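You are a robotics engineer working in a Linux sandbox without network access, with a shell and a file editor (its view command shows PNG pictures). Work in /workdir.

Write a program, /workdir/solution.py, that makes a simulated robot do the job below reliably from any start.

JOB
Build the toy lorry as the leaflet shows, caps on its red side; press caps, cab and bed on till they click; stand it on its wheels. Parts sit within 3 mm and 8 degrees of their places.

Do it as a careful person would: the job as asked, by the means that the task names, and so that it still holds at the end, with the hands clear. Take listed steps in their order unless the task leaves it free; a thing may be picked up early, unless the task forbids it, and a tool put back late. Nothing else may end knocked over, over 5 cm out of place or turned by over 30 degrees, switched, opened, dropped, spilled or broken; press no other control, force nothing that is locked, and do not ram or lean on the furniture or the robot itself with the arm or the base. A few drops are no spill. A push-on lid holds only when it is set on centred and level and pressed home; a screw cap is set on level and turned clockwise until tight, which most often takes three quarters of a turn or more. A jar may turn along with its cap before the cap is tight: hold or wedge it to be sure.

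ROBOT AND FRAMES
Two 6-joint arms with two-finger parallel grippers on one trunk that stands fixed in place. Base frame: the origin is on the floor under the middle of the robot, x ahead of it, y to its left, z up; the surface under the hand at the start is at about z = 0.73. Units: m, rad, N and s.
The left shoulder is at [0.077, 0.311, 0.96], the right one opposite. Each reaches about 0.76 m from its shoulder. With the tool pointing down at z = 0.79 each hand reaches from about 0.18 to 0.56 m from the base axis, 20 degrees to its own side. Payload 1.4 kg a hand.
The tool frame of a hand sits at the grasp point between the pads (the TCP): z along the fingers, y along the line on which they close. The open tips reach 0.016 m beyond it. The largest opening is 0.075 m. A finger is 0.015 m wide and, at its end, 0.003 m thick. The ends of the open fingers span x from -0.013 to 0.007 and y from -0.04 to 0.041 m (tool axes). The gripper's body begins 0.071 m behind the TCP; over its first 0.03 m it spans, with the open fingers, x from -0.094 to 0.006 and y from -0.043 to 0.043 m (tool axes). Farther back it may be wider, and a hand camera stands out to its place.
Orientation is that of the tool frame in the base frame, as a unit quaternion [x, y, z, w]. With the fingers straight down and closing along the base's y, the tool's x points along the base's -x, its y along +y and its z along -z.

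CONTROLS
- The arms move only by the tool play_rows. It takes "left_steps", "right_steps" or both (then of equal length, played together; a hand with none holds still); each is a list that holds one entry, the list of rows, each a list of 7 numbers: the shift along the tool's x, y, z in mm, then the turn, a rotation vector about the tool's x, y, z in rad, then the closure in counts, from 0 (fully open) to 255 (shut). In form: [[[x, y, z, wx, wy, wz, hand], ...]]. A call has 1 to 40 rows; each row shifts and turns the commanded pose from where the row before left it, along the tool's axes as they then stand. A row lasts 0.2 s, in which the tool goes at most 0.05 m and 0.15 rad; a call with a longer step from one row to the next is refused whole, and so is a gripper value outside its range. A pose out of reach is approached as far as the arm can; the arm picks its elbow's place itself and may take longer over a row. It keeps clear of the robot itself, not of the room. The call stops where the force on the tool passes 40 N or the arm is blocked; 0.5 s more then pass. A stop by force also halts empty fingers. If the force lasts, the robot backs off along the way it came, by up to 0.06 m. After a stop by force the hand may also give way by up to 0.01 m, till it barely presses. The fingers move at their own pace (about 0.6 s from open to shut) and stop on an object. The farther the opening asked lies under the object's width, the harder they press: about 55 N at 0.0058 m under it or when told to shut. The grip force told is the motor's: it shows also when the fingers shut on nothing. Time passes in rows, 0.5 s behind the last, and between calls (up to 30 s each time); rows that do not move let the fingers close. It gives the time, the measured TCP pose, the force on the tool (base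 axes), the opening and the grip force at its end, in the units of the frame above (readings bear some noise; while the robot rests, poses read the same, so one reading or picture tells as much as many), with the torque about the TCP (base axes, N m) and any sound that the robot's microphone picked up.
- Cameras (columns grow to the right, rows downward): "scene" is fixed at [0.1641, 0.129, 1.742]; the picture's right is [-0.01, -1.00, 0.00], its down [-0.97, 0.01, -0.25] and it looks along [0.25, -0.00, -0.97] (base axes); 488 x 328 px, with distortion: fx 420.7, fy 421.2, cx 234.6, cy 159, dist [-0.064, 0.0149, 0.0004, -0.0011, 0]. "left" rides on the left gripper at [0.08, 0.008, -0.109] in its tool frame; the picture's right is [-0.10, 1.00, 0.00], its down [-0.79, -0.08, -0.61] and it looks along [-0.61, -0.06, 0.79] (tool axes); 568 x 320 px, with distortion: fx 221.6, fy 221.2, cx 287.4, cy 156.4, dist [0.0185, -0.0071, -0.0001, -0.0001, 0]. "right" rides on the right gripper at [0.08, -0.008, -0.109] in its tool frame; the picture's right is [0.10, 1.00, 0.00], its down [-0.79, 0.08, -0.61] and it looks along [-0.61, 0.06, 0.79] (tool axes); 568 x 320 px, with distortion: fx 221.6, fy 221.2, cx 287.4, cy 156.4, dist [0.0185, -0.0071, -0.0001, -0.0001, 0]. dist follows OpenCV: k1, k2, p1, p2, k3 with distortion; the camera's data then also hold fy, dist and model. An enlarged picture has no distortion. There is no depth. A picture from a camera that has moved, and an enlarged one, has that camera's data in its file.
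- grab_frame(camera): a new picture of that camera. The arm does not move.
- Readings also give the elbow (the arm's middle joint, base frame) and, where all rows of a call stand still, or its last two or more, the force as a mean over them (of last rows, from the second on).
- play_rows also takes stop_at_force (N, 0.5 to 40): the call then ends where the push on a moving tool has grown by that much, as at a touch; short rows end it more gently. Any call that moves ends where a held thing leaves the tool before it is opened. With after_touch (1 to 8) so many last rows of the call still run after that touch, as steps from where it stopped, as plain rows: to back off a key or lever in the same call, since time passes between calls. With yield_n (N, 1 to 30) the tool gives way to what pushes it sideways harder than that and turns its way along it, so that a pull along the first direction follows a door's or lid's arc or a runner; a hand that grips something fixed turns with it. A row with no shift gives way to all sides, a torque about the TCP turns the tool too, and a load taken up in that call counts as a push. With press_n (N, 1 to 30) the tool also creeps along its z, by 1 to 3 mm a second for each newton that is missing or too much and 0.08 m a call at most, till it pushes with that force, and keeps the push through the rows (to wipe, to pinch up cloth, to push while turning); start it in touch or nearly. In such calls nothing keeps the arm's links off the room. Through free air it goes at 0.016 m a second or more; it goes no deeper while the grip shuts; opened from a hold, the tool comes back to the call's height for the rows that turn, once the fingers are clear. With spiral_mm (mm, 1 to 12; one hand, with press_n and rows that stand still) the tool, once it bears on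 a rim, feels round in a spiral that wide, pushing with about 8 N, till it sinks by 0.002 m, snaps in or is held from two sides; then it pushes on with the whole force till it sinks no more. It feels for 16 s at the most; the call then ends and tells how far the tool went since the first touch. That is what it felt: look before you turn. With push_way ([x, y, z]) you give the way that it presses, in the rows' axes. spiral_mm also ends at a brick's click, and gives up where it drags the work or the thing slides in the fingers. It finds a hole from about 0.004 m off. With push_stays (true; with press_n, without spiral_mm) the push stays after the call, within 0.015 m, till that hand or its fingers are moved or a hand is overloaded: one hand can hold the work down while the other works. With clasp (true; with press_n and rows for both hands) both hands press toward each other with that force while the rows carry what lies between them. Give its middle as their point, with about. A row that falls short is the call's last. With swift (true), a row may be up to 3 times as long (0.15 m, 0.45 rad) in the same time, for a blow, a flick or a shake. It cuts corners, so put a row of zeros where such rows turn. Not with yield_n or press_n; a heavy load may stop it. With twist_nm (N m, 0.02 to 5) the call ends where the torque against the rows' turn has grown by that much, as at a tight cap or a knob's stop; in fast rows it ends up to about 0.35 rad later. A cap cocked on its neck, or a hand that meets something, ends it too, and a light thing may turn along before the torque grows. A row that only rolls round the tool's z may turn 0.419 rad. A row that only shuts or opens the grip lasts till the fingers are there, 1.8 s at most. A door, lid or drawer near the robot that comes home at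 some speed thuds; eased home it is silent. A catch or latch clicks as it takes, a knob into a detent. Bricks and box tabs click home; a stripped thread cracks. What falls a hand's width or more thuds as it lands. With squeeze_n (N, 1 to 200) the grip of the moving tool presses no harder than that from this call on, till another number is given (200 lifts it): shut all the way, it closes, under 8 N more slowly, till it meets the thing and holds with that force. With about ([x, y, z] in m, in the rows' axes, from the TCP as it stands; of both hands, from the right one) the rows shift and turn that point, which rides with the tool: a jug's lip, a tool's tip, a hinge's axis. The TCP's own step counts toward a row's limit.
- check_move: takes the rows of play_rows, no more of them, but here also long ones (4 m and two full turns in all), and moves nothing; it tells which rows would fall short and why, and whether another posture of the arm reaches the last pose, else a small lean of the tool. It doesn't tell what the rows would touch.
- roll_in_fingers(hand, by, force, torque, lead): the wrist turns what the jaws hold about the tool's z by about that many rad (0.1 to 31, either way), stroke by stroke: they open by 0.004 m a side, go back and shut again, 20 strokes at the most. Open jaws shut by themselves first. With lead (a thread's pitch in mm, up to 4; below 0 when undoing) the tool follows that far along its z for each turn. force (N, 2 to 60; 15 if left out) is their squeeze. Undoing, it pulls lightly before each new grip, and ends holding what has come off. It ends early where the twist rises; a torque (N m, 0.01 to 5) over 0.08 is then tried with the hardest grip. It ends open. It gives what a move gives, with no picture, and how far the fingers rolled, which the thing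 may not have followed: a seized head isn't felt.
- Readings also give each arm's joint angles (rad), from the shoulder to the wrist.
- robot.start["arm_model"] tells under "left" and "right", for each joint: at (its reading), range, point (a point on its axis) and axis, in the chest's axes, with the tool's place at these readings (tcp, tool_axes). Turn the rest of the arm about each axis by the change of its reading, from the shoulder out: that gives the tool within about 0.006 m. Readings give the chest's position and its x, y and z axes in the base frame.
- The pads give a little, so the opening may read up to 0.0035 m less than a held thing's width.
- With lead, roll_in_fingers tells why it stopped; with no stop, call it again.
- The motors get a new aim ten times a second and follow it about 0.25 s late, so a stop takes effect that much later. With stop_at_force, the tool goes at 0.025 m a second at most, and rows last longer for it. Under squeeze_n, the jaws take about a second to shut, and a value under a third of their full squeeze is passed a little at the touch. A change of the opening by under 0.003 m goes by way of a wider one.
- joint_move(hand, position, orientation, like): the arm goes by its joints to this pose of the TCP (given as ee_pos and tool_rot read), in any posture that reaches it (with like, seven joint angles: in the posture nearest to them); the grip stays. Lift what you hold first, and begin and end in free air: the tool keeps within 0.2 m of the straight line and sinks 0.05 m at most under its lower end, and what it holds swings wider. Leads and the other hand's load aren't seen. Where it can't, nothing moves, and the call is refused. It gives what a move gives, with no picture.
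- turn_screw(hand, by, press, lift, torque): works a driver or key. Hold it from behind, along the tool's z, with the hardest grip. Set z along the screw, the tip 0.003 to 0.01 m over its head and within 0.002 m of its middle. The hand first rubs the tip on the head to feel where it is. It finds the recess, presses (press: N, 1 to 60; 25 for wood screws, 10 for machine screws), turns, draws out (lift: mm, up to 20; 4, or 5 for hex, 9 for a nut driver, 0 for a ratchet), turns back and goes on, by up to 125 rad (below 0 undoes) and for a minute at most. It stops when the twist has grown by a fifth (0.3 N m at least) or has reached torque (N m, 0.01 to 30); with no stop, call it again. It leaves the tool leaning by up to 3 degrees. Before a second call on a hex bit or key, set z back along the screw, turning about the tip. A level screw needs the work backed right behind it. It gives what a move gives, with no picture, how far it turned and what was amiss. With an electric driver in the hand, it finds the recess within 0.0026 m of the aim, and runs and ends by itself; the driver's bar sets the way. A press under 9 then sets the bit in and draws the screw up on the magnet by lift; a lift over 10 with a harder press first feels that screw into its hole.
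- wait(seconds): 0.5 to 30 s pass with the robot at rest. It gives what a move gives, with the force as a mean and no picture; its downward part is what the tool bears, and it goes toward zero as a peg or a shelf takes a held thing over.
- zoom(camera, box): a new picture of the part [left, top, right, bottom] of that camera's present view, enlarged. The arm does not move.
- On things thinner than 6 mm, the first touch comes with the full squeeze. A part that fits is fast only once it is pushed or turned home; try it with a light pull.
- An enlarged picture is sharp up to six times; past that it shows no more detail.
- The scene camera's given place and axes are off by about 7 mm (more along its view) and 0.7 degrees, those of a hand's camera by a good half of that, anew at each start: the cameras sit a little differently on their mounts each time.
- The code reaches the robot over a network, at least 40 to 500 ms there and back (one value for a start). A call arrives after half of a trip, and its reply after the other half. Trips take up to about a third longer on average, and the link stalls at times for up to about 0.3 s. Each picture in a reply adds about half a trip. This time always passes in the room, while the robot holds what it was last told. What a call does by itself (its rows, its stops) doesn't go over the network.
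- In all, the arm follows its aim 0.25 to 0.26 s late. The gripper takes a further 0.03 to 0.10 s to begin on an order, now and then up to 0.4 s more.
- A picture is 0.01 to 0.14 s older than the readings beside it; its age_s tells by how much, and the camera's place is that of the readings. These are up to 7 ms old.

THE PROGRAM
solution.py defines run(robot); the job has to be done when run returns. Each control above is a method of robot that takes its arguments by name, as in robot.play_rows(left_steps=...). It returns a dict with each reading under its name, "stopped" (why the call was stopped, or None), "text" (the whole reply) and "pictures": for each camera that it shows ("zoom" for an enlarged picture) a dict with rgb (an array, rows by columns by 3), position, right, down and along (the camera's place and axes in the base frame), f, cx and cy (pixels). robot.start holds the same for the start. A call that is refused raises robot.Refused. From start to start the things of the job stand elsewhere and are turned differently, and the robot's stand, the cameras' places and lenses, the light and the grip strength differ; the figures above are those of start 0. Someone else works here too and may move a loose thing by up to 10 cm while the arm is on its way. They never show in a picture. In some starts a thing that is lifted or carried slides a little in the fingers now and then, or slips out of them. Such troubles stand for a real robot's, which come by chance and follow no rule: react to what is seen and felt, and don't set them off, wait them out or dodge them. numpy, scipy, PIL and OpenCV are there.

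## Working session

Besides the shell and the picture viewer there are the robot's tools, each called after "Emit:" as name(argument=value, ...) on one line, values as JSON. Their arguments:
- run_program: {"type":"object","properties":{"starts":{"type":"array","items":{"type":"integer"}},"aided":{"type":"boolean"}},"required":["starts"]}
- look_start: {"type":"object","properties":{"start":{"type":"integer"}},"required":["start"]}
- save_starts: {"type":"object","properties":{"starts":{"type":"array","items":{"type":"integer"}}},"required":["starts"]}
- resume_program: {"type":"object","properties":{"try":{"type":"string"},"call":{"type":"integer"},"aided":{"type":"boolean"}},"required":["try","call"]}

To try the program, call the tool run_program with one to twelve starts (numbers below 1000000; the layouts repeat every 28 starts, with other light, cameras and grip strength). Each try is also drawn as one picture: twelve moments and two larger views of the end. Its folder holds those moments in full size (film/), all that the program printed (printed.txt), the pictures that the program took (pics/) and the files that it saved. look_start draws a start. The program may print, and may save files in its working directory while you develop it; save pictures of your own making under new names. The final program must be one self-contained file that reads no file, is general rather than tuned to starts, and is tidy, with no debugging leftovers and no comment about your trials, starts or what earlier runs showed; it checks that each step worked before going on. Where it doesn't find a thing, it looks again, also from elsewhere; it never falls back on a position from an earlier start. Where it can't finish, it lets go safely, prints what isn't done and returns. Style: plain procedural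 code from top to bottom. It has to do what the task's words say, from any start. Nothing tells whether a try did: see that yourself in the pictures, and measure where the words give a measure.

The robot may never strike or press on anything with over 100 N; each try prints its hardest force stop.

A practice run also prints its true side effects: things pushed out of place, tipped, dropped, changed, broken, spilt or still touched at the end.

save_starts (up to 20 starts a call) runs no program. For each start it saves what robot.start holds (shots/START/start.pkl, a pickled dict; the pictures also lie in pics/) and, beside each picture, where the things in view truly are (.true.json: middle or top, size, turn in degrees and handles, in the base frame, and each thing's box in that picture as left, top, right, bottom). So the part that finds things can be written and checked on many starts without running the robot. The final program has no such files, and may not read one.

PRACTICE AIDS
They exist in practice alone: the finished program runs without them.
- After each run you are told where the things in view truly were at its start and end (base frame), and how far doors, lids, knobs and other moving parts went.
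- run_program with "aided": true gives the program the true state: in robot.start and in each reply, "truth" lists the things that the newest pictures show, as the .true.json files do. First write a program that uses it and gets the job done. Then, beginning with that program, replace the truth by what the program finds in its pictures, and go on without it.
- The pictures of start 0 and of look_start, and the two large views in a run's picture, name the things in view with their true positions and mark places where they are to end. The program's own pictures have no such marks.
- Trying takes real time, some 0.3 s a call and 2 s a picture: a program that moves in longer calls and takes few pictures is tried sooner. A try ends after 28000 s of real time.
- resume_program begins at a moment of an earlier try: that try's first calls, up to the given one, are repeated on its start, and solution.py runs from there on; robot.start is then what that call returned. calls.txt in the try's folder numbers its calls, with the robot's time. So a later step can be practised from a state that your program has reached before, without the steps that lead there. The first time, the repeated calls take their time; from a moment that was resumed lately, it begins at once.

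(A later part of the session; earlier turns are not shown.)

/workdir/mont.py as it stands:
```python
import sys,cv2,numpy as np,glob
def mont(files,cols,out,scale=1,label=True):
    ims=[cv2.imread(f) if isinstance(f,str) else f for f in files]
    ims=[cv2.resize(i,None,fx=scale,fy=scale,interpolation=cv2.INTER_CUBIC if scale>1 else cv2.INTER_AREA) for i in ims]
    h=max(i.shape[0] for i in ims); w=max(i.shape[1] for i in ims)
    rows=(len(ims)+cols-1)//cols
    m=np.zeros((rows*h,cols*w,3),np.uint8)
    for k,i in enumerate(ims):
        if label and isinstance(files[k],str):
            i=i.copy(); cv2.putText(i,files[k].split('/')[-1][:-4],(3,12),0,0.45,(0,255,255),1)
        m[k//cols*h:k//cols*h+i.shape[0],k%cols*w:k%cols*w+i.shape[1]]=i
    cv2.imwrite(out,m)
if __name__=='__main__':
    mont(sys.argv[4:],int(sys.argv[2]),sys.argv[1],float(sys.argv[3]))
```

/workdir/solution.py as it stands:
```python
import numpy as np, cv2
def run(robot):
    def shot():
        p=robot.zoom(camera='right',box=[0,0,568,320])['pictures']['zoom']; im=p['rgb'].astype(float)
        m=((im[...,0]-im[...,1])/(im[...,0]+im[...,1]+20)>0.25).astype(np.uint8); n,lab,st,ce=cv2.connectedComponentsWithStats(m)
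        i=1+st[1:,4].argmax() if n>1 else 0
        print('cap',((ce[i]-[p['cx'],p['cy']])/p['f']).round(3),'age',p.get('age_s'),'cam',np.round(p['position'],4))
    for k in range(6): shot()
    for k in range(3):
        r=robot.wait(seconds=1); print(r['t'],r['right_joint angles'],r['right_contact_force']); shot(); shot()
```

```bash
cd /workdir && cat src/80_handling.py src/90_run.py src/dev.py
```

```text
# ---------------------------------------------------------------- taking and putting

SEARCH = np.array([0, 0, 1.5, -1.5, 3, -3]) * MM
PRESSES = (7, 11, 16, 22)
AXLE_TIPS_Z = TABLE_Z + JIG_TOP + AXLE_LENGTH
SEATED, ROLLED, SWAYED = spread(0.3, (0.5, 0.5, 0)), spread((4, 4, 0), (0, 0, 1)), spread(0, (0.4, 0.4, 0))


def stand_off(w, arm, T):
    """Travels to the pose from which the hand goes in and to which it comes back, and looks round."""
    travel(w, arm, joints_toward(arm, T))
    arm.way_back = [T]
    look_round(w, arm)


def back_out(w, arm):
    glide(w, arm, *arm.way_back)
    arm.way_back = []


def need_room(arm, scene, T, opening):
    q = joints_toward(arm, T)
    if strain(arm, q) + crowding(scene, arm, q, hand_spheres(round(opening / MM))) == np.inf:
        raise Setback("the hand has no room to go in")


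def come_in(w, arm, aim, about, height):
    """Brings the tool to this height over aim(), looks at about() and gives the things seen."""
    glide(w, arm, shifted(aim(), height * UP))
    return measure_all(w, picture(w, arm, about()))


def settle(w, arm, goal, tolerance):
    """Corrects the tool's pose until it is at the goal. The height counts half."""
    for _ in range(4):
        if norm(difference(goal, where(arm)) * (1, 1, 0.5, 0.03, 0.03, 0.04)) > tolerance:
            glide(w, arm, goal)


def take_hold(w, arm, thing, grip):
    """Shuts the fingers, which centre the thing and turn it square to them."""
    set_opening(w, arm, 0)
    if not 0.9 * grip.width - 2.5 * MM < arm.opening < grip.width + 2 * MM:
        loosen(w, thing, lying_spread(thing.kind, where(thing)) / 10)
        raise Setback(f"the fingers missed the {thing.kind}")
    hand_over(w, thing, arm)
    loosen(w, thing, spread((0.3, 10, 0.3), (10, 0.7, 10)))
    bound = [1, 3, 5]
    weight = np.diag(spread(0.2, 0.3)[bound]**-2)
    miss = difference(inverse(grip.T), thing.T)[bound]
    learn(w, np.eye(len(w.P))[rows_of(w, thing)[bound]], weight, weight @ miss)
    arm.width = grip.width


def check_on(w, arm, thing, shown=False):
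    """Looks closely at a thing that is to be taken. True once it has shown; it is lost if its place is empty."""
    if thing in w.things:
        view = picture(w, arm, corners_of(thing, where(thing)))
        if thing in measure_all(w, view):
            return True
        if (shown and thing.kind == "spacer") or not is_gone(w, view, thing, colour_masks(view)[thing.kind]):
            return shown
    lose(w, thing, "is not where it was")


def pick(w, arm, thing, grip):
    def aim():
        return where(thing) @ grip.entry

    call_on(w, arm)
    _, stance = plan_pick(arm, thing, grip, scene_at(w, arm, thing))
    arm.failed.append(stance.T)
    thing.T = thing.T @ stance.item
    clear, far = way_out(aim(), height_of(thing))
    lift = norm(clear)
    if base_of(w, thing) is w.jig and not children(w, thing):
        lift = AXLE_TIPS_Z - corners_of(thing, where(thing))[:, 2].min()
    set_opening(w, arm, grip.opening)
    stand_off(w, arm, shifted(aim(), far))
    shown = check_on(w, arm, thing)
    need_room(arm, scene_at(w, arm, thing), aim(), arm.opening)
    for step in [(clear + far) / 2, clear] if is_level(aim()) else [clear]:
        glide(w, arm, shifted(aim(), step))
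        shown = check_on(w, arm, thing, shown)
    if not shown:
        lose(w, thing, "does not show under the fingers")
    arm.way_back.insert(0, shifted(aim(), clear))
    glide(w, arm, shifted(aim(), 5 * MM * clear / norm(clear)))
    for tolerance in (1.5 * MM, 2.2 * MM):
        check_on(w, arm, thing, shown)
        settle(w, arm, aim(), tolerance)
    take_hold(w, arm, thing, grip)
    arm.failed.pop()
    arm.way_back = [shifted(where(arm), (lift + 15 * MM) * UP)]
    back_out(w, arm)
    measure_all(w, picture(w, arm, corners_of(thing, where(thing))))


def height_above(arm, T):
    return where(arm)[2, 3] - T[2, 3]


def has_clicked(w):
    return "snap" in w.heard or "click" in w.heard


def press_home(w, arm, home, rise):
    """Presses harder and harder until there is a click, as long as the part is neither on a rim nor beside its seat."""
    for force in PRESSES:
        if has_clicked(w):
            break
        push_down(w, arm, force)
        if not -3 * MM < height_above(arm, home) < rise - 3.5 * MM:
            break
    push_down(w, arm, 0)
    return has_clicked(w)


def need_lorry(w, place, seen):
    """The lorry rolls easily: where it is along its length shows by the parts on its chassis."""
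    if place.parent.kind == "chassis" and not any(thing.parent is place.parent for thing in seen):
        lose(w, place.parent, "is not where it stood")


def enter(w, arm, aim, about, place, seen):
    """Lowers the held part onto the axle or the pegs. If it bears on their ends, tries again close by."""
    for offset in SEARCH:
        need_lorry(w, place, seen + come_in(w, arm, aim, about, place.rise + 22 * MM))
        for height in (11 * MM, 5 * MM):
            seen = come_in(w, arm, aim, about, place.rise + height)
        if children(w, arm)[0] not in seen:
            continue
        sight = camera_pose(arm)[:3, 2] * (1, 1, 0)
        least_sure = 2 * where(w.jig)[:3, 0] if place.kind == "chassis" else sight / norm(sight)
        goal = shifted(aim(), offset * least_sure)
        settle(w, arm, shifted(goal, (place.rise + 4 * MM) * UP), 1.2 * MM)
        glide(w, arm, *[shifted(goal, (place.rise - depth * MM) * UP) for depth in (-1, 10.5)])
        if place.clicks:
            is_on = press_home(w, arm, goal, place.rise)
        else:
            if height_above(arm, goal) < place.rise - 2.5 * MM:
                glide(w, arm, shifted(goal, (place.rise - 17 * MM) * UP))
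            is_on = height_above(arm, goal) < place.rise - 7 * MM
        for thing in [place.parent] if place.parent.kind != "jig" else w.axles:
            loosen(w, thing, ROLLED if thing.kind == "chassis" else SWAYED)
        if is_on:
            return
        seen = come_in(w, arm, aim, about, place.rise + LOOK_HEIGHT) if place.parent.kind == "chassis" else []
    raise Setback(f"the {place.kind} does not go on")


def put(w, arm, thing, place):
    def aim():
        return where(place.parent) @ stance.item @ inverse(thing.T)

    def about():
        return np.vstack([corners_of(thing, T) for T in (where(thing), where(place.parent) @ stance.item)])

    base, opening = base_of(w, place.parent), wide_enough(arm.width, RELEASE_OPENING)
    held = Record(T=inverse(thing.T), width=arm.width)
    _, stance = plan_put(arm, place, held, obstacles(w, arm, ROOM_TO_WORK, [base]), 12 * MM * (base is w.table))
    if stance is None:
        raise Setback(f"the {thing.kind} lies badly in the fingers")
    arm.failed.append(stance.T)
    stand_off(w, arm, shifted(aim(), (place.rise + LOOK_HEIGHT) * UP))
    seen = measure_all(w, picture(w, arm, about()))
    need_room(arm, obstacles(w, arm, ROOM_TO_WORK, [base]), shifted(aim(), stance.low * UP), opening)
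    if base is w.table:
        for height in (22 * MM, 0):
            come_in(w, arm, aim, about, place.rise + height)
        glide(w, arm, shifted(aim(), -4 * MM * UP))
    else:
        w.heard, w.brought = "", stance.item
        enter(w, arm, aim, about, place, seen)
        if not place.clicks:
            glide(w, arm, shifted(aim(), stance.low * UP))
    push_down(w, arm, 0)
    seat(w, thing, place.parent, stance.item, spread((4, 4, 0.3), (0.3, 0.3, 3)) if base is w.table else SEATED)
    rise = max(place.rise - stance.low, height_of(thing))
    arm.way_back = [shifted(where(arm), step) for step in way_out(where(arm), rise)]
    set_opening(w, arm, opening)
    back_out(w, arm)
    arm.failed.pop()


def free_hand(w):
    """After a setback: takes the hand back out the way it came, and puts what it holds on the table."""
    arm = w.busy
    if arm.way_back:
        push_down(w, arm, 0)
        if not children(w, arm):
            set_opening(w, arm, wide_enough(arm.opening, RELEASE_OPENING))
        back_out(w, arm)
    for thing in children(w, arm):
        w.brought = None
        spots = [(cost + 10 * (1 - T[2, 2]), T)
                 for around in STOPS for cost, T in free_spots(w, thing, w.rests[thing.kind], around)]
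        put(w, arm, thing, place_on_table(w, thing, spots))


# ---------------------------------------------------------------- the steps of the leaflet

STACK = (("wheel", 0), ("spacer", 14), ("chassis", 28), ("spacer", 72), ("wheel", 86), ("cap", 101.5))
STANDING = pose((0, 0, 15.5 * MM))
ATTEMPTS, MOST_MOVES = 8, 6


def carry_out(w, move):
    pick(w, move.arm, move.thing, move.grip)
    put(w, move.arm, move.thing, move.place)


def bring_near(w):
    """Parts that the growing stack would put out of reach are first laid where they are easy to take."""
    for thing in loose(w, "wheel") + loose(w, "spacer") + loose(w, "cap"):
        later = functools.partial(cost_when_built, w, thing)
        for _ in range(MOST_MOVES):
            if thing not in w.things or not is_sure(thing) or later() < EASY:
                break
            move = next_move(w, [thing], functools.partial(plan_stop, w, thing, w.rests[thing.kind][:1], later))
            if move.cost == np.inf:
                break
            carry_out(w, move)


def turns_up_loose(w, kind):
    """Whether more parts of the kind lie on the table than should be left."""
    left = PARTS[kind] - sum(thing.kind == kind and thing.parent is not w.table for thing in w.things)
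    search(w, kind, left + 1)
    return sum(map(is_sure, loose(w, kind))) > left


def part_at(w, place):
    """The part that is where one was last brought to this place, or near there. None if there is none."""
    if w.brought is None:
        return None
    there = [thing for thing in children(w, place.parent)
             if thing.kind == place.kind and norm(thing.T[:3, 3] - w.brought[:3, 3]) < 30 * MM]
    thing = there[0] if there else add_thing(w, place.kind, place.parent, w.brought, SEATED)
    if place.clicks and has_clicked(w):
        measure_all(w, picture(w, w.busy, corners_of(thing, where(thing))))
        return thing
    for doubt in (spread(0, 0), spread((7, 7, 10), (4, 4, 0))):
        loosen(w, thing, doubt)
        if look_for(w, thing):
            return thing
    if there:
        seat(w, thing, place.parent, w.brought, SEATED)
        if not turns_up_loose(w, place.kind):
            return thing
    drop_thing(w, thing)
    w.brought = None
    return None


def fit_part(w, place):
    """Brings a part to the place, with such moves before as that takes, and checks that it is home."""
    for _ in range(MOST_MOVES):
        there = part_at(w, place)
        if there and (has_clicked(w) if place.clicks else norm(there.T[:3, 3] - w.brought[:3, 3]) < 3.5 * MM):
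            return
        things = [there] if there else find(w, place.kind)
        move = next_move(w, things, functools.partial(plan_route, w, things, place))
        if move.cost == np.inf:
            search(w, place.kind, len(things) + 1)
            raise Setback(f"no hand can bring a {place.kind} to its place")
        carry_out(w, move)
    raise Setback(f"the {place.kind} does not get home")


def fit_on_axle(w, kind, number, height):
    fit_part(w, place_on_axle(kind, w.axles[number], height))


def fit_chassis(w, height):
    fit_part(w, place_for_chassis(w.jig, height))


def model_lorry(w, chassis):
    """From now on the wheels and caps go with the chassis, which hangs in the play of their bores when it stands."""
    for thing in [thing for thing in w.things if thing.kind in ROUND or thing.parent is chassis]:
        if thing in w.things:
            drop_thing(w, thing)
    play = spread((0.4, 1.2, 0.3 if is_standing(w, chassis) else 3), (1.5, 0, 1.5))
    for x, (kind, height) in itertools.product((-AXLE_X, AXLE_X), STACK):
        if kind != "chassis":
            hang = (1.5 if kind == "wheel" else 0.5) * MM
            add_thing(w, kind, chassis, pose((x, (50 - height) * MM, AXLE_HEIGHT + hang), turn_x(np.pi / 2)), play)
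    for kind in w.on_deck:
        add_thing(w, kind, chassis, place_on_deck(kind, chassis).poses[0][1], SEATED)
    w.rests["chassis"] = [STANDING]


def is_standing(w, chassis):
    return chassis.parent is w.table and chassis.T[2, 2] > 0.98


def stand_lorry(w):
    """Stands the lorry on its wheels, if it isn't, where the cab and the bed are easy to bring. Gives its chassis."""
    def cost_of_deck():
        return sum(min(plan_move(w, thing, place_on_deck(kind, chassis)).cost, HARD) / 4
                   for kind in ("cab", "bed") for thing in loose(w, kind)[:1])

    chassis = ([thing for thing in children(w, w.jig) if thing.kind == "chassis"] or find(w, "chassis"))[0]
    if not children(w, chassis):
        model_lorry(w, chassis)
    if not is_standing(w, chassis):
        move = next_move(w, [chassis], functools.partial(plan_stop, w, chassis, [STANDING], cost_of_deck))
        if move.cost == np.inf:
            raise Setback("no hand can lift the lorry")
        carry_out(w, move)
        if move.thing is not chassis:
            return stand_lorry(w)
        model_lorry(w, chassis)
        if not look_for(w, chassis):
            lose(w, chassis, "does not stand where it was put")
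    return chassis


def fit_on_deck(w, kind):
    fit_part(w, place_on_deck(kind, stand_lorry(w)))
    w.on_deck.append(kind)


def clear_hands(w):
    for arm in w.arms.values():
        park(w, arm)


def leaflet_steps():
    steps = [("find the jig and the parts", survey), ("bring the far parts near", bring_near)]
    for layer, (kind, height) in enumerate(STACK, 1):
        if kind == "chassis":
            steps.append(("put the chassis on the axles", fit_chassis, height * MM))
        else:
            steps += [(f"put a {kind} on axle {number + 1} (layer {layer})", fit_on_axle, kind, number, height * MM)
                      for number in (0, 1)]
    steps.append(("stand the lorry on its wheels", stand_lorry))
    return steps + [(f"press the {kind} on", fit_on_deck, kind) for kind in ("cab", "bed")]


def persist(w, step, *details):
    """Does a step. After a setback it frees the hand and tries again."""
    w.brought, w.heard = None, ""
    for arm in w.arms.values():
        arm.failed = []
    for _ in range(ATTEMPTS):
        try:
            free_hand(w)
            step(w, *details)
            return True
        except Exception as trouble:
            print(f"Setback: {trouble}.")
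    return False


def new_world(robot):
    w = Record(robot=robot, things=[], arms={}, P=np.zeros((48, 48)), heard="", on_deck=[], last_seen={},
               rests={kind: [resting(kind, np.eye(3))] for kind in [*PARTS, "jig"]})
    at_rest = robot.wait(seconds=2)
    for number, hand in enumerate(HANDS):
        lens, tool = robot.grab_frame(camera=hand)["pictures"][hand], reading_pose(at_rest, hand)
        q = joint_angles(hand, tool)
        w.busy = w.arms[hand] = Record(
            kind="arm", hand=hand, x=np.zeros(24), rows=24 * number + np.arange(24), q=q, aim=q, way=np.zeros(6),
            adrift=False, way_back=[], closure=0, lens=lens, gains=np.ones(3), mount=inverse(tool) @ picture_pose(lens))
    start_filter(w)
    take_readings(w, at_rest)
    w.table = add_thing(w, "table", None, pose((0, 0, TABLE_Z)), spread(0, 0))
    add_thing(w, "stand", None, np.eye(4), spread(0, 0))
    return w


def run(robot):
    w, steps = new_world(robot), leaflet_steps()
    while steps and persist(w, *steps[0][1:]):
        steps.pop(0)
    if not persist(w, clear_hands):
        steps.append(("take the hands clear",))
    if steps:
        print("Not done: " + "; ".join(step[0] for step in steps) + ".")
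    else:
        print("The lorry is built and stands on its wheels.")
import pickle, time, sys, traceback, types
np.set_printoptions(precision=1, suppress=True, linewidth=200)
NAMES={'toy wheel':'wheel','short spacer':'spacer','red cap':'cap','lorry chassis':'chassis','lorry cab':'cab','load bed':'bed','steel axle':'axle'}
DEV=Record(calls=0,truth=[],t=0,log=open('log.txt','w'),texts=open('texts.txt','w'),shots=True,seen='',place=None,step=0)
sys.modules['rec']=types.ModuleType('rec'); sys.modules['rec'].Record=Record; Record.__module__='rec'
def restore(robot,path):
    DEV.calls,DEV.step,w=pickle.load(open(path,'rb')); w.robot=Spy(robot); return w
def say(*a):
    print('%4d %5.0f'%(DEV.calls,DEV.t),*a,file=DEV.log,flush=True)
class Spy:
    def __init__(s,robot): s.r=robot; s.start=robot.start; s.Refused=robot.Refused
    def __getattr__(s,name):
        def call(**k):
            DEV.calls+=1
            if DEV.calls>1250: raise TooLong()
            r=getattr(s.r,name)(**k); DEV.t=r.get('t',DEV.t)
            if r.get('truth'): DEV.truth=r['truth']
            if name!='zoom': print(DEV.calls,name,{a:b for a,b in k.items() if 'steps' not in a},r['text'],file=DEV.texts,flush=True)
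            if r.get('stopped'): say('STOPPED',r['stopped'])
            for l in r['text'].splitlines():
                if l.startswith('heard'): say('HEARD',l)
            return r
        return call
def true_of(t):
    c=where(t)@np.r_[0,0,0.051 if t.kind=='axle' else 0.0125 if t.kind=='chassis' else HEIGHT[t.kind]/2,1]
    L=[x for x in DEV.truth if NAMES.get(x['name'])==t.kind]
    if not L: return None,c[:3]
    return min(L,key=lambda x:norm(np.array(x['centre'])-c[:3])),c[:3]
def wrap(name,before=None,after=None):
    f=globals()[name]
    def g(*a,**k):
        if before: before(*a,**k)
        r=f(*a,**k)
        if after: after(r,*a,**k)
        return r
    globals()[name]=g
def dump(w,name):
    r=w.robot; w.robot=None
    pickle.dump((DEV.calls,DEV.step,w),open(name,'wb')); w.robot=r
def overlay(w,view):
    im=np.clip(255*(np.clip(view.rgb[:,:,::-1],0,255)/255)**0.7,0,255).astype(np.uint8).copy(); C=camera_pose(view.arm)
    for t in w.things:
        if t.kind in PLAINEST_FIRST and t.shapes:
            p,n,k,sh=outline(view,t,inverse(C)@where(t),solids_in_view(w,view,t))
            for u in pixels(view,p): cv2.circle(im,tuple(int(x) for x in np.rint(u)),1,(0,255,0),-1)
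    cv2.imwrite('o%04d.jpg'%view.call,im,[cv2.IMWRITE_JPEG_QUALITY,85])
def _pic(v,w,arm,about=None): v.call=DEV.calls
wrap('picture',after=_pic)
def _fit(r,w,view,thing,*a,**k): thing.last=r and tuple(round(float(x),2) for x in (r.support,r.surprise,r.share))
wrap('fit',after=_fit)
def _ma(r,w,view):
    if DEV.shots and hasattr(w,'jig'): overlay(w,view)
    DEV.seen=' '.join('%s%s%.2f/%.1f'%(t.kind[:3],'+' if t in r else '-',*t.last[:2]) for t in w.things if getattr(t,'last',None) and (t.last[2]>0.3 or t in r))
wrap('measure_all',after=_ma)
def relerr(w,arm):
    s=''
    for t in children(w,arm):
        P=DEV.place
        if P is None or P.parent is w.table: continue
        o=P.parent if P.parent.kind!='jig' else w.axles[0]
        (a,ca),(b,cb)=true_of(t),true_of(o)
        if a and b:
            R=turn_z(b['yaw']*DEG-yaw_of(where(o))) if o.kind=='chassis' else np.eye(3)
            s+=' err%s tilt%s/%s'%((R@(ca-cb)-(np.array(a['centre'])-b['centre']))/MM,a['tilt'],b['tilt'])
    return s
def _ci(r,w,arm,aim,about,height):
    miss=difference(shifted(aim(),height*UP),where(arm))
    say(' in h%.0f miss'%(height/MM),miss[:3]/MM,relerr(w,arm),'|',DEV.seen)
wrap('come_in',after=_ci)
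def _co(r,w,arm,thing,*a): say(' check',r,'tool z %.0f'%((where(arm)[2,3]-TABLE_Z)/MM),'|',DEV.seen)
wrap('check_on',after=_co)
def _an(r,w,view,thing,found):
    if r is not found: say('NUDGED',thing.kind,difference(r.pose,where(thing))/np.r_[[MM]*3,[DEG]*3],'%.2f/%.1f -> %.2f/%.1f'%(found.support,found.surprise,r.support,r.surprise))
wrap('after_nudge',after=_an)
def _st0(w,arm,goal,tol): DEV.c0=DEV.calls
def _st(r,w,arm,goal,tol): say(' settled',DEV.calls-DEV.c0,difference(goal,where(arm))[:3]/MM)
wrap('settle',_st0,_st)
def _ha(r,arm,T): say(' height %.1f of %.1f'%(r/MM,DEV.place.rise/MM),'side',(where(arm)-T)[:2,3]/MM,'F',arm.force)
wrap('height_above',after=_ha)
def _pd(r,w,arm,force):
    P=DEV.place; t=children(w,arm)
    say(' push',force,'F',arm.force,'at',(inverse(where(P.parent))@where(t[0]))[:3,3]/MM if P and t else '')
wrap('push_down',after=_pd)
def _pick(w,arm,thing,grip): DEV.place=None; say('PICK',thing.kind,arm.hand,where(thing)[:3,3]*1000,'up',where(thing)[2,:3],'dir',thing.direction,'gripcost %.1f w%.0f'%(grip.cost,grip.width/MM))
def _picked(r,w,arm,thing,grip): say(' held',arm.opening/MM,difference(thing.T,inverse(grip.T))[:3]/MM,difference(thing.T,inverse(grip.T))[3:]/DEG,thing.last)
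wrap('pick',_pick,_picked)
def _so(r,w,arm,T): say(' at lean %.0f q'%(np.arccos(-T[2,2])/DEG),(arm.q/DEG).round(),'|',DEV.seen)
wrap('stand_off',after=_so)
def _put(w,arm,thing,place,*a): DEV.place=place; say('PUT',thing.kind,'on',place.parent.kind)
wrap('put',_put)
def _lf(r,w,thing): say(' look_for',thing.kind,r,thing.T[:3,3]/MM,DEV.seen)
wrap('look_for',after=_lf)
def table_list(w): return ' '.join('%s%d(%.0f,%.0f%s)'%(t.kind[:3],t.seen,*(t.T[:2,3]*1000),'' if t.T[2,2]>0.9 else ' up%s'%t.T[2,:3].round()) for t in children(w,w.table))
def _se0(w,kind,count): DEV.c1=DEV.calls
def _se(r,w,kind,count):
    if DEV.calls>DEV.c1: say('SEARCHED',kind,count,'calls',DEV.calls-DEV.c1,table_list(w))
wrap('search',_se0,_se)
def _sv(r,w): say('SURVEY',table_list(w))
wrap('survey',after=_sv)
def _nm0(*a): DEV.cpu=time.process_time()
def _nm(r,*a): say('MOVE cost %.1f'%r.cost,(r.thing.kind,r.place.parent.kind) if r.cost<np.inf else '','cpu %.0f'%(time.process_time()-DEV.cpu))
wrap('next_move',_nm0,_nm)
def _as(r,w,view,thing,found,deg):
    if r is not found: say('SLID',thing.kind,difference(inverse(where(view.arm))@r.pose,thing.T)/np.r_[[MM]*3,[DEG]*3],'%.2f/%.1f -> %.2f/%.1f'%(found.support,found.surprise,r.support,r.surprise))
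wrap('after_slide',after=_as)
def _ash(r,w,view,thing,found):
    if r is not found: say('SHOVED',thing.kind,(inverse(where(thing))@r.pose)[:3,3]/MM,'%.2f/%.1f -> %.2f/%.1f'%(found.support,found.surprise,r.support,r.surprise))
wrap('after_shove',after=_ash)
def _ti(r,w,view,kind,starts,unseen):
    if r and hasattr(w,'bench'): say('NOTICED',kind,r.T[:3,3]/MM,r.T[2,:3],r.seen,r.last)
wrap('take_in',after=_ti)
_persist=persist
def persist(w,step,*d):
    def guarded(w,*d):
        try: return step(w,*d)
        except (Setback,w.robot.Refused): raise
        except Exception: say('CRASH',traceback.format_exc()); raise TooLong()
    return _persist(w,guarded,*d)
def _fh0(f):
    def g(w):
        try: return f(w)
        except (Setback,w.robot.Refused): raise
        except Exception: say('CRASH',traceback.format_exc()); raise TooLong()
    return g
free_hand=_fh0(free_hand)
class TooLong(BaseException): pass
def _ps(w,step,*d): say('STEP',DEV.step,step.__name__,*d,'cpu %.0f'%time.process_time()); dump(w,'w%04d.pkl'%DEV.calls); DEV.step+=1
wrap('persist',_ps)
def _sb(self,*a): Exception.__init__(self,*a); say('SETBACK',*a)
Setback.__init__=_sb
DEV.mv=open('moves.txt','w')
def _pl0(w,arm,aims): DEV.q0,DEV.a0=arm.q.copy(),arm.aim.copy()
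def _pl(r,w,arm,aims): print(DEV.calls,int(arm.hand=='left'),len(aims),len(children(w,arm)),*np.r_[DEV.q0,DEV.a0,aims[max(len(aims)-2,0)],arm.aim,arm.q,arm.force].round(5),file=DEV.mv,flush=True)
wrap('play',_pl0,_pl)
_run,_new_world,_steps=run,new_world,leaflet_steps
def run(robot):
    global new_world,leaflet_steps
    if RESUME:
        w=restore(robot,'/workdir/runs/'+RESUME); new_world=lambda r:w; leaflet_steps=lambda first=DEV.step:_steps()[first:]
    try: _run(Spy(robot))
    except TooLong: say('GAVE UP')
RESUME=None
```

```bash
cd /workdir && ls runs | tail -12 && grep -n "STOPPED\|SETBACK" runs/028_start20/log.txt | head -20 && cat v/ed.py && cat build.py
```

```text
026_start37
026_start5
026_start6
027_start13
027_start14
028_start15
028_start16
028_start17
028_start18
028_start19
028_start20
029_start15
18:  58    79 STOPPED stopped in row 2 (right hand): the force on the tool passed its limit at 40 N (the readings are from after the stop); the commanded pose is now the measured one
19:  58    79 SETBACK stopped in row 2 (right hand): the force on the tool passed its limit at 40 N (the readings are from after the stop); the commanded pose is now the measured one
183: 459   644 SETBACK no hand can bring a spacer to its place
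187: 617   891 SETBACK no hand can bring a spacer to its place
190: 775  1136 SETBACK no hand can bring a spacer to its place
196: 783  1158 STOPPED stopped in row 2 (left hand): the force on the tool passed its limit at 40 N (the readings are from after the stop); the commanded pose is now the measured one
197: 783  1158 SETBACK stopped in row 2 (left hand): the force on the tool passed its limit at 40 N (the readings are from after the stop); the commanded pose is now the measured one
201: 937  1383 SETBACK no hand can bring a spacer to its place
204:1095  1632 SETBACK no hand can bring a spacer to its place
import sys
def edit(name,*pairs):
    p='/workdir/src/'+name; s=open(p).read()
    for a,b in zip(pairs[::2],pairs[1::2]):
        assert s.count(a)==1,(name,s.count(a),a)
        s=s.replace(a,b)
    open(p,'w').write(s)
def swap(name,start,end,new):
    """Replaces from the line that begins with start up to (not including) the one that begins with end."""
    p='/workdir/src/'+name; s=open(p).read()
    assert s.count('\n'+start)==1,(start,s.count('\n'+start))
    i=s.index('\n'+start)+1; j=s.index('\n'+end,i)+1 if end else len(s)
    open(p,'w').write(s[:i]+new+s[j:])
import glob,sys
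src=''.join(open(f).read() for f in sorted(glob.glob('/workdir/src/[0-9]*.py')))
open('/workdir/core.py','w').write(src)
if len(sys.argv)>1 and sys.argv[1]=='final': open('/workdir/solution.py','w').write(src)
elif len(sys.argv)>1: open('/workdir/solution.py','w').write(src+'\n\n'+open('/workdir/src/dev.py').read()+'\n'+''.join(a+'\n' for a in sys.argv[2:]))
```

```bash
cd /workdir && ls runs/029_start15 runs/029_start15/pics | head -50; cat runs/029_start15/printed.txt | head -40
```

```text
runs/029_start15:
calls.txt
film
film.png
pics
printed.txt
solution.py

runs/029_start15/pics:
436_zoom.json
436_zoom.png
437_zoom.json
437_zoom.png
438_zoom.json
438_zoom.png
439_zoom.json
439_zoom.png
440_zoom.json
440_zoom.png
441_zoom.json
441_zoom.png
443_zoom.json
443_zoom.png
444_zoom.json
444_zoom.png
446_zoom.json
446_zoom.png
447_zoom.json
447_zoom.png
449_zoom.json
449_zoom.png
450_zoom.json
450_zoom.png
cap [ 0.266 -0.654] age 0.051 cam [ 0.5806 -0.2346  0.8235]
cap [ 0.246 -0.638] age 0.025 cam [ 0.5825 -0.2336  0.8231]
cap [ 0.156 -0.554] age 0.036 cam [ 0.5819 -0.2339  0.8221]
cap [ 0.078 -0.476] age 0.023 cam [ 0.5819 -0.2339  0.8221]
cap [ 0.011 -0.407] age 0.044 cam [ 0.5819 -0.2338  0.822 ]
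cap [-0.059 -0.331] age 0.041 cam [ 0.5819 -0.2338  0.822 ]
517.5 [0.234, 1.375, 0.0, 0.436, 1.028, 0.979, -0.942] [3.2, 0.8, 0.2]
cap [-0.1   -0.286] age 0.032 cam [ 0.5804 -0.2342  0.82  ]
cap [-0.101 -0.285] age 0.043 cam [ 0.5804 -0.2342  0.82  ]
519.9 [0.234, 1.375, 0.0, 0.436, 1.028, 0.979, -0.942] [2.0, 0.4, -0.1]
cap [-0.102 -0.285] age 0.044 cam [ 0.5803 -0.2341  0.82  ]
cap [-0.102 -0.285] age 0.031 cam [ 0.5803 -0.2341  0.82  ]
522.2 [0.234, 1.375, 0.0, 0.436, 1.026, 0.979, -0.942] [1.8, 0.3, -0.3]
cap [-0.103 -0.285] age 0.022 cam [ 0.5803 -0.234   0.82  ]
cap [-0.103 -0.286] age 0.043 cam [ 0.5803 -0.234   0.82  ]
```

```bash
cd /workdir && python3 mont.py v/m.png 3 0.8 runs/029_start15/pics/{436,438,440,441,443,450}_zoom.png && sed -n 1,30p runs/028_start20/log.txt | cut -c1-220 && sed -n 188,199p runs/028_start20/log.txt | cut -c1-220; grep -n "^5[0-8] " runs/028_start20/moves.txt | cut -c1-400
```

```text
   3     3 STEP 0 g cpu 0
  36    39 SURVEY whe14(638,-24) whe16(488,147) cab20(396,-5) jig18(533,-115) bed9(251,-313) cha13(392,-326) whe14(618,-141) lea0(680,-184 up[0. 1. 0.]) whe6(679,310) cap5(352,-260) cap5(180,-126) spa8(749,-48) spa9(533,
  36    39 STEP 1 bring_near cpu 12
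  36    39 MOVE cost 11.3 ('wheel', 'table') cpu 1
  36    39 PICK wheel right [638.5 -23.7 730. ] up [-0. -0.  1.] dir 0 gripcost 0.0 w52
  40    59  at lean 40 q [31. 76. 32. 34. 18. 29.] | whe+1.00/1.6 whe+1.00/1.2 axl+0.82/2.4 spa+1.00/1.0
  41    59  check True tool z 52 | whe+0.99/2.7
  43    61  check True tool z 44 | whe+0.97/1.8 spa+1.00/0.3
  45    63  check True tool z 19 | whe+0.96/2.4 spa+1.00/0.3
  46    64  settled 1 [0.5 0.3 0.7]
  47    64  check True tool z 18 | whe+0.96/2.8 spa+1.00/0.4
  47    64  settled 0 [0.3 0.2 1.1]
  50    68  held 50.7 [-1.6 -0.1 -0.5] [-0.2 -0.5  0. ] (0.97, 1.43, 0.86)
  50    68 PUT wheel on table
  52    73  at lean 40 q [ 38.  19. 133.   8. -37. -57.] | whe+0.95/0.8 whe+1.00/2.1 cab+0.57/1.6 cap+1.00/1.2
  55    75  in h32 miss [-0.  0.  0.]  | whe+0.98/1.0
  57    77  in h10 miss [ 1.2 -0.   1. ]  | whe+0.89/0.7
  58    79 STOPPED stopped in row 2 (right hand): the force on the tool passed its limit at 40 N (the readings are from after the stop); the commanded pose is now the measured one
  58    79 SETBACK stopped in row 2 (right hand): the force on the tool passed its limit at 40 N (the readings are from after the stop); the commanded pose is now the measured one
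  59    80  push 0 F [-0.1 -0.4  1.1] at [271.9 -50.9   1.1]
  60    82 PUT wheel on table
  63    84 NOTICED spacer [694.6 297.4  -0.1] [-0. -0.  1.] 1 (1.0, 0.03, 0.67)
  64    84  at lean 40 q [ 17.  16. 139.  -1. -34. -47.] | whe+0.92/0.2 cab+0.25/0.2 jig+1.00/0.5 whe+1.00/0.5 axl+0.74/0.7 axl+0.75/1.0 cap+1.00/0.5 spa+1.00/0.8 spa+1.00/0.4 spa+1.00/0.2
  67    87  in h32 miss [ 0.6 -0.1  0.9]  | whe+0.98/0.8 spa+1.00/0.6 spa+1.00/0.6
  69    89  in h10 miss [-0.1  0.8  1.1]  | whe+0.88/0.7
  71    92  push 0 F [-0.4  0.   0.2] at [ 348.3 -151.4    0.8]
  73    95 MOVE cost 5.4 ('wheel', 'table') cpu 1
  73    95 PICK wheel right [ 620.6 -140.4  730. ] up [-0.  0.  1.] dir 0 gripcost 0.0 w52
  76   102  at lean 30 q [ 15.  65.  48.  37. -16. -22.] | whe+1.00/0.2 whe+1.00/1.4 axl+0.96/0.4 spa+1.00/0.7 spa+1.00/0.3 spa+1.00/0.5
  77   102  check True tool z 69 | whe+0.98/1.5
 617   891 MOVE cost inf  cpu 16
 775  1136 SEARCHED spacer 3 calls 158 whe113(488,148) cab177(397,-4) jig142(534,-113) whe128(275,-50) lea0(680,-184 up[0. 1. 0.]) cap71(353,-259) cap51(181,-125) spa102(750,-46) spa81(740,56) bed60(253,-311)
 775  1136 SETBACK no hand can bring a spacer to its place
 775  1136 MOVE cost 38.2 ('spacer', 'table') cpu 7
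 775  1136 PICK spacer left [740.3  55.8 729.9] up [-0.  0.  1.] dir 0 gripcost 14.0 w11
 779  1154  at lean 56 q [-18.  80.  32.  13.  -4. -30.] | spa+1.00/0.7 spa+1.00/0.9
 780  1154  check True tool z 76 | spa+0.98/1.1
 782  1156  check True tool z 36 | spa+1.00/2.4
 783  1158 STOPPED stopped in row 2 (left hand): the force on the tool passed its limit at 40 N (the readings are from after the stop); the commanded pose is now the measured one
 783  1158 SETBACK stopped in row 2 (left hand): the force on the tool passed its limit at 40 N (the readings are from after the stop); the commanded pose is now the measured one
 784  1159  push 0 F [-1.8  1.1  0.4] at 
 786  1162 MOVE cost inf  cpu 18
28:51 0 20 1 0.52526 1.36765 0.50667 0.58366 0.2998 0.49503 0.52108 1.34611 0.51229 0.58005 0.29674 0.49126 0.66665 0.25595 2.3051 0.23493 -0.64889 -1.00369 0.66665 0.33867 2.34112 0.12609 -0.64889 -1.00369 0.66675 0.32627 2.334 0.13703 -0.63948 -0.99468 0.1 -0.2 1.2
29:54 0 2 1 0.66263 0.32996 2.33106 0.13251 -0.64327 -0.99658 0.66665 0.33867 2.34112 0.12609 -0.64889 -1.00369 0.66929 0.35676 2.35129 0.0994 -0.65394 -1.00385 0.67195 0.37555 2.36073 0.07242 -0.659 -1.00399 0.66958 0.36395 2.3534 0.08301 -0.64751 -0.99769 0.6 -0.2 0.9
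30:56 0 3 1 0.66743 0.36689 2.34844 0.08343 -0.64931 -0.99929 0.67195 0.37555 2.36073 0.07242 -0.659 -1.00399 0.67087 0.42819 2.37305 0.00711 -0.66114 -1.00234 0.67034 0.45557 2.37774 -0.02536 -0.66222 -1.00152 0.67046 0.44636 2.37122 -0.01437 -0.64743 -1.00081 0.4 -0.8 0.5
```

View /workdir/v/m.png

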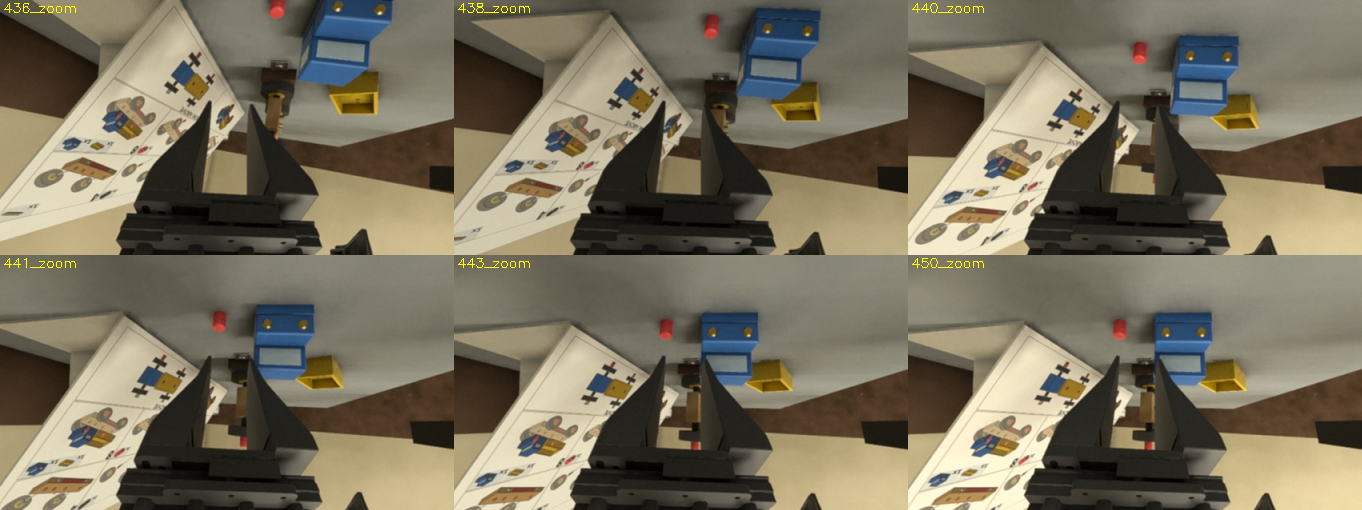

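```bash
cd /workdir && python3 - <<'E'
import numpy as np
np.set_printoptions(precision=1,suppress=True,linewidth=200)
for l in open('runs/028_start20/moves.txt'):
    v=np.array(l.split(),float)
    if 776<=v[0]<=786:
        q0,a0,a2,a,q,F=v[4:10],v[10:16],v[16:22],v[22:28],v[28:34],v[34:]
        print(int(v[0]),int(v[2]),'q0',q0*1e3,'a0-q0',(a0-q0)*1e3,'a-q',(a-q)*1e3,'q-q0',(q-q0)*1e3,F)
E
grep -n "^78[0-3] " -A12 runs/028_start20/texts.txt | grep -v "right_\|chest" | cut -c1-200 | head -50
```

```text
776 10 q0 [ -685.7    99.6  1807.6  1373.9    -3.3 -1131.6] a0-q0 [-1.7  1.3 -7.6  7.5  4.6 -4.2] a-q [  3.2 -16.7 -13.4  -2.3   4.    0.5] q-q0 [ 109.   -98.5 -196.9 -128.9    1.8 1228.7] [-0.6  0.2 -0.2]
777 2 q0 [ 633.1    9.3 1593.5 1331.4    0.8  -37.2] a0-q0 [ -0.4 -17.7   6.3 -13.1  -4.5  -7.4] a-q [  0.1 -17.8   6.4 -13.2  -4.4  -6.9] q-q0 [-0.5  0.1 -0.1  0.  -0.1 -0.5] [ 0.3 -0.2  0. ]
778 20 q0 [ 632.7    9.4 1593.5 1331.4    0.7  -37.6] a0-q0 [  0.1 -17.8   6.4 -13.2  -4.4  -6.9] a-q [  6.8  54.9 -82.   18.1 -12.    3. ] q-q0 [ -948.5  1375.3 -1023.3 -1103.2   -65.7  -493.1] [-4.1  0.8  0.8]
781 5 q0 [-317.8 1389.   560.9  232.7  -64.3 -532. ] a0-q0 [  8.8  50.6 -72.7  13.5 -12.7   4.2] a-q [  11.4   67.4 -101.1   30.8  -17.    12.4] q-q0 [  6.1  96.5 -45.9 -48.6  -2.5   1.7] [-4.4  1.7  1.6]
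784 2 q0 [-305.5 1541.3  457.8  209.2  -67.2 -530.1] a0-q0 [0. 0. 0. 0. 0. 0.] a-q [ 0.4  3.1 -7.9  6.5  1.  -0.2] q-q0 [-0.4 -3.1  7.9 -6.5 -1.   0.2] [-1.8  1.1  0.4]
785 2 q0 [-305.9 1538.2  465.8  202.7  -68.2 -529.9] a0-q0 [ 0.4  3.1 -7.9  6.5  1.  -0.2] a-q [  0.8  11.7 -25.7  28.5  -4.5   1.1] q-q0 [ -0.4  -8.6  17.8 -22.    5.5  -1.3] [ 1.1 -0.1  0.9]
786 6 q0 [-306.3 1529.6  483.5  180.7  -62.7 -531.2] a0-q0 [  0.8  11.7 -25.7  28.5  -4.5   1.1] a-q [ -0.  -16.5 -27.3  28.8  -8.2   5.1] q-q0 [   6.2 -104.4   52.3   65.1   -6.5    7.6] [ 2.7 -1.   0.3]
6990:781 play_rows {} t: 1156.3
6991-left_ee_pos: [0.7288, 0.0728, 0.7649]
6992-left_tool_rot: [-0.112, 0.88, -0.161, 0.432]
6993-left_contact_force: [-4.4, 1.7, 1.6]
6994-left_moment: [0.03, 0.02, -0.01]
6995-left_width: 0.0242
6996-left_grip_force: 0.1
6997-left_joint angles: [0.311, 1.487, 0.0, 0.511, 0.187, 1.637, 0.529]
6998-left_elbow: [0.329, 0.2128, 0.9819]
--
7011:783 play_rows {} t: 1158.0
7012-left_ee_pos: [0.7272, 0.078, 0.7464]
7013-left_tool_rot: [-0.115, 0.885, -0.155, 0.423]
7014-left_contact_force: [-1.2, 1.1, 0.9]
7015-left_moment: [0.01, -0.03, 0.01]
7016-left_width: 0.0242
7017-left_grip_force: 0.0
7018-left_joint angles: [0.305, 1.539, 0.0, 0.463, 0.206, 1.637, 0.531]
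7019-left_elbow: [0.3309, 0.215, 0.9679]
```

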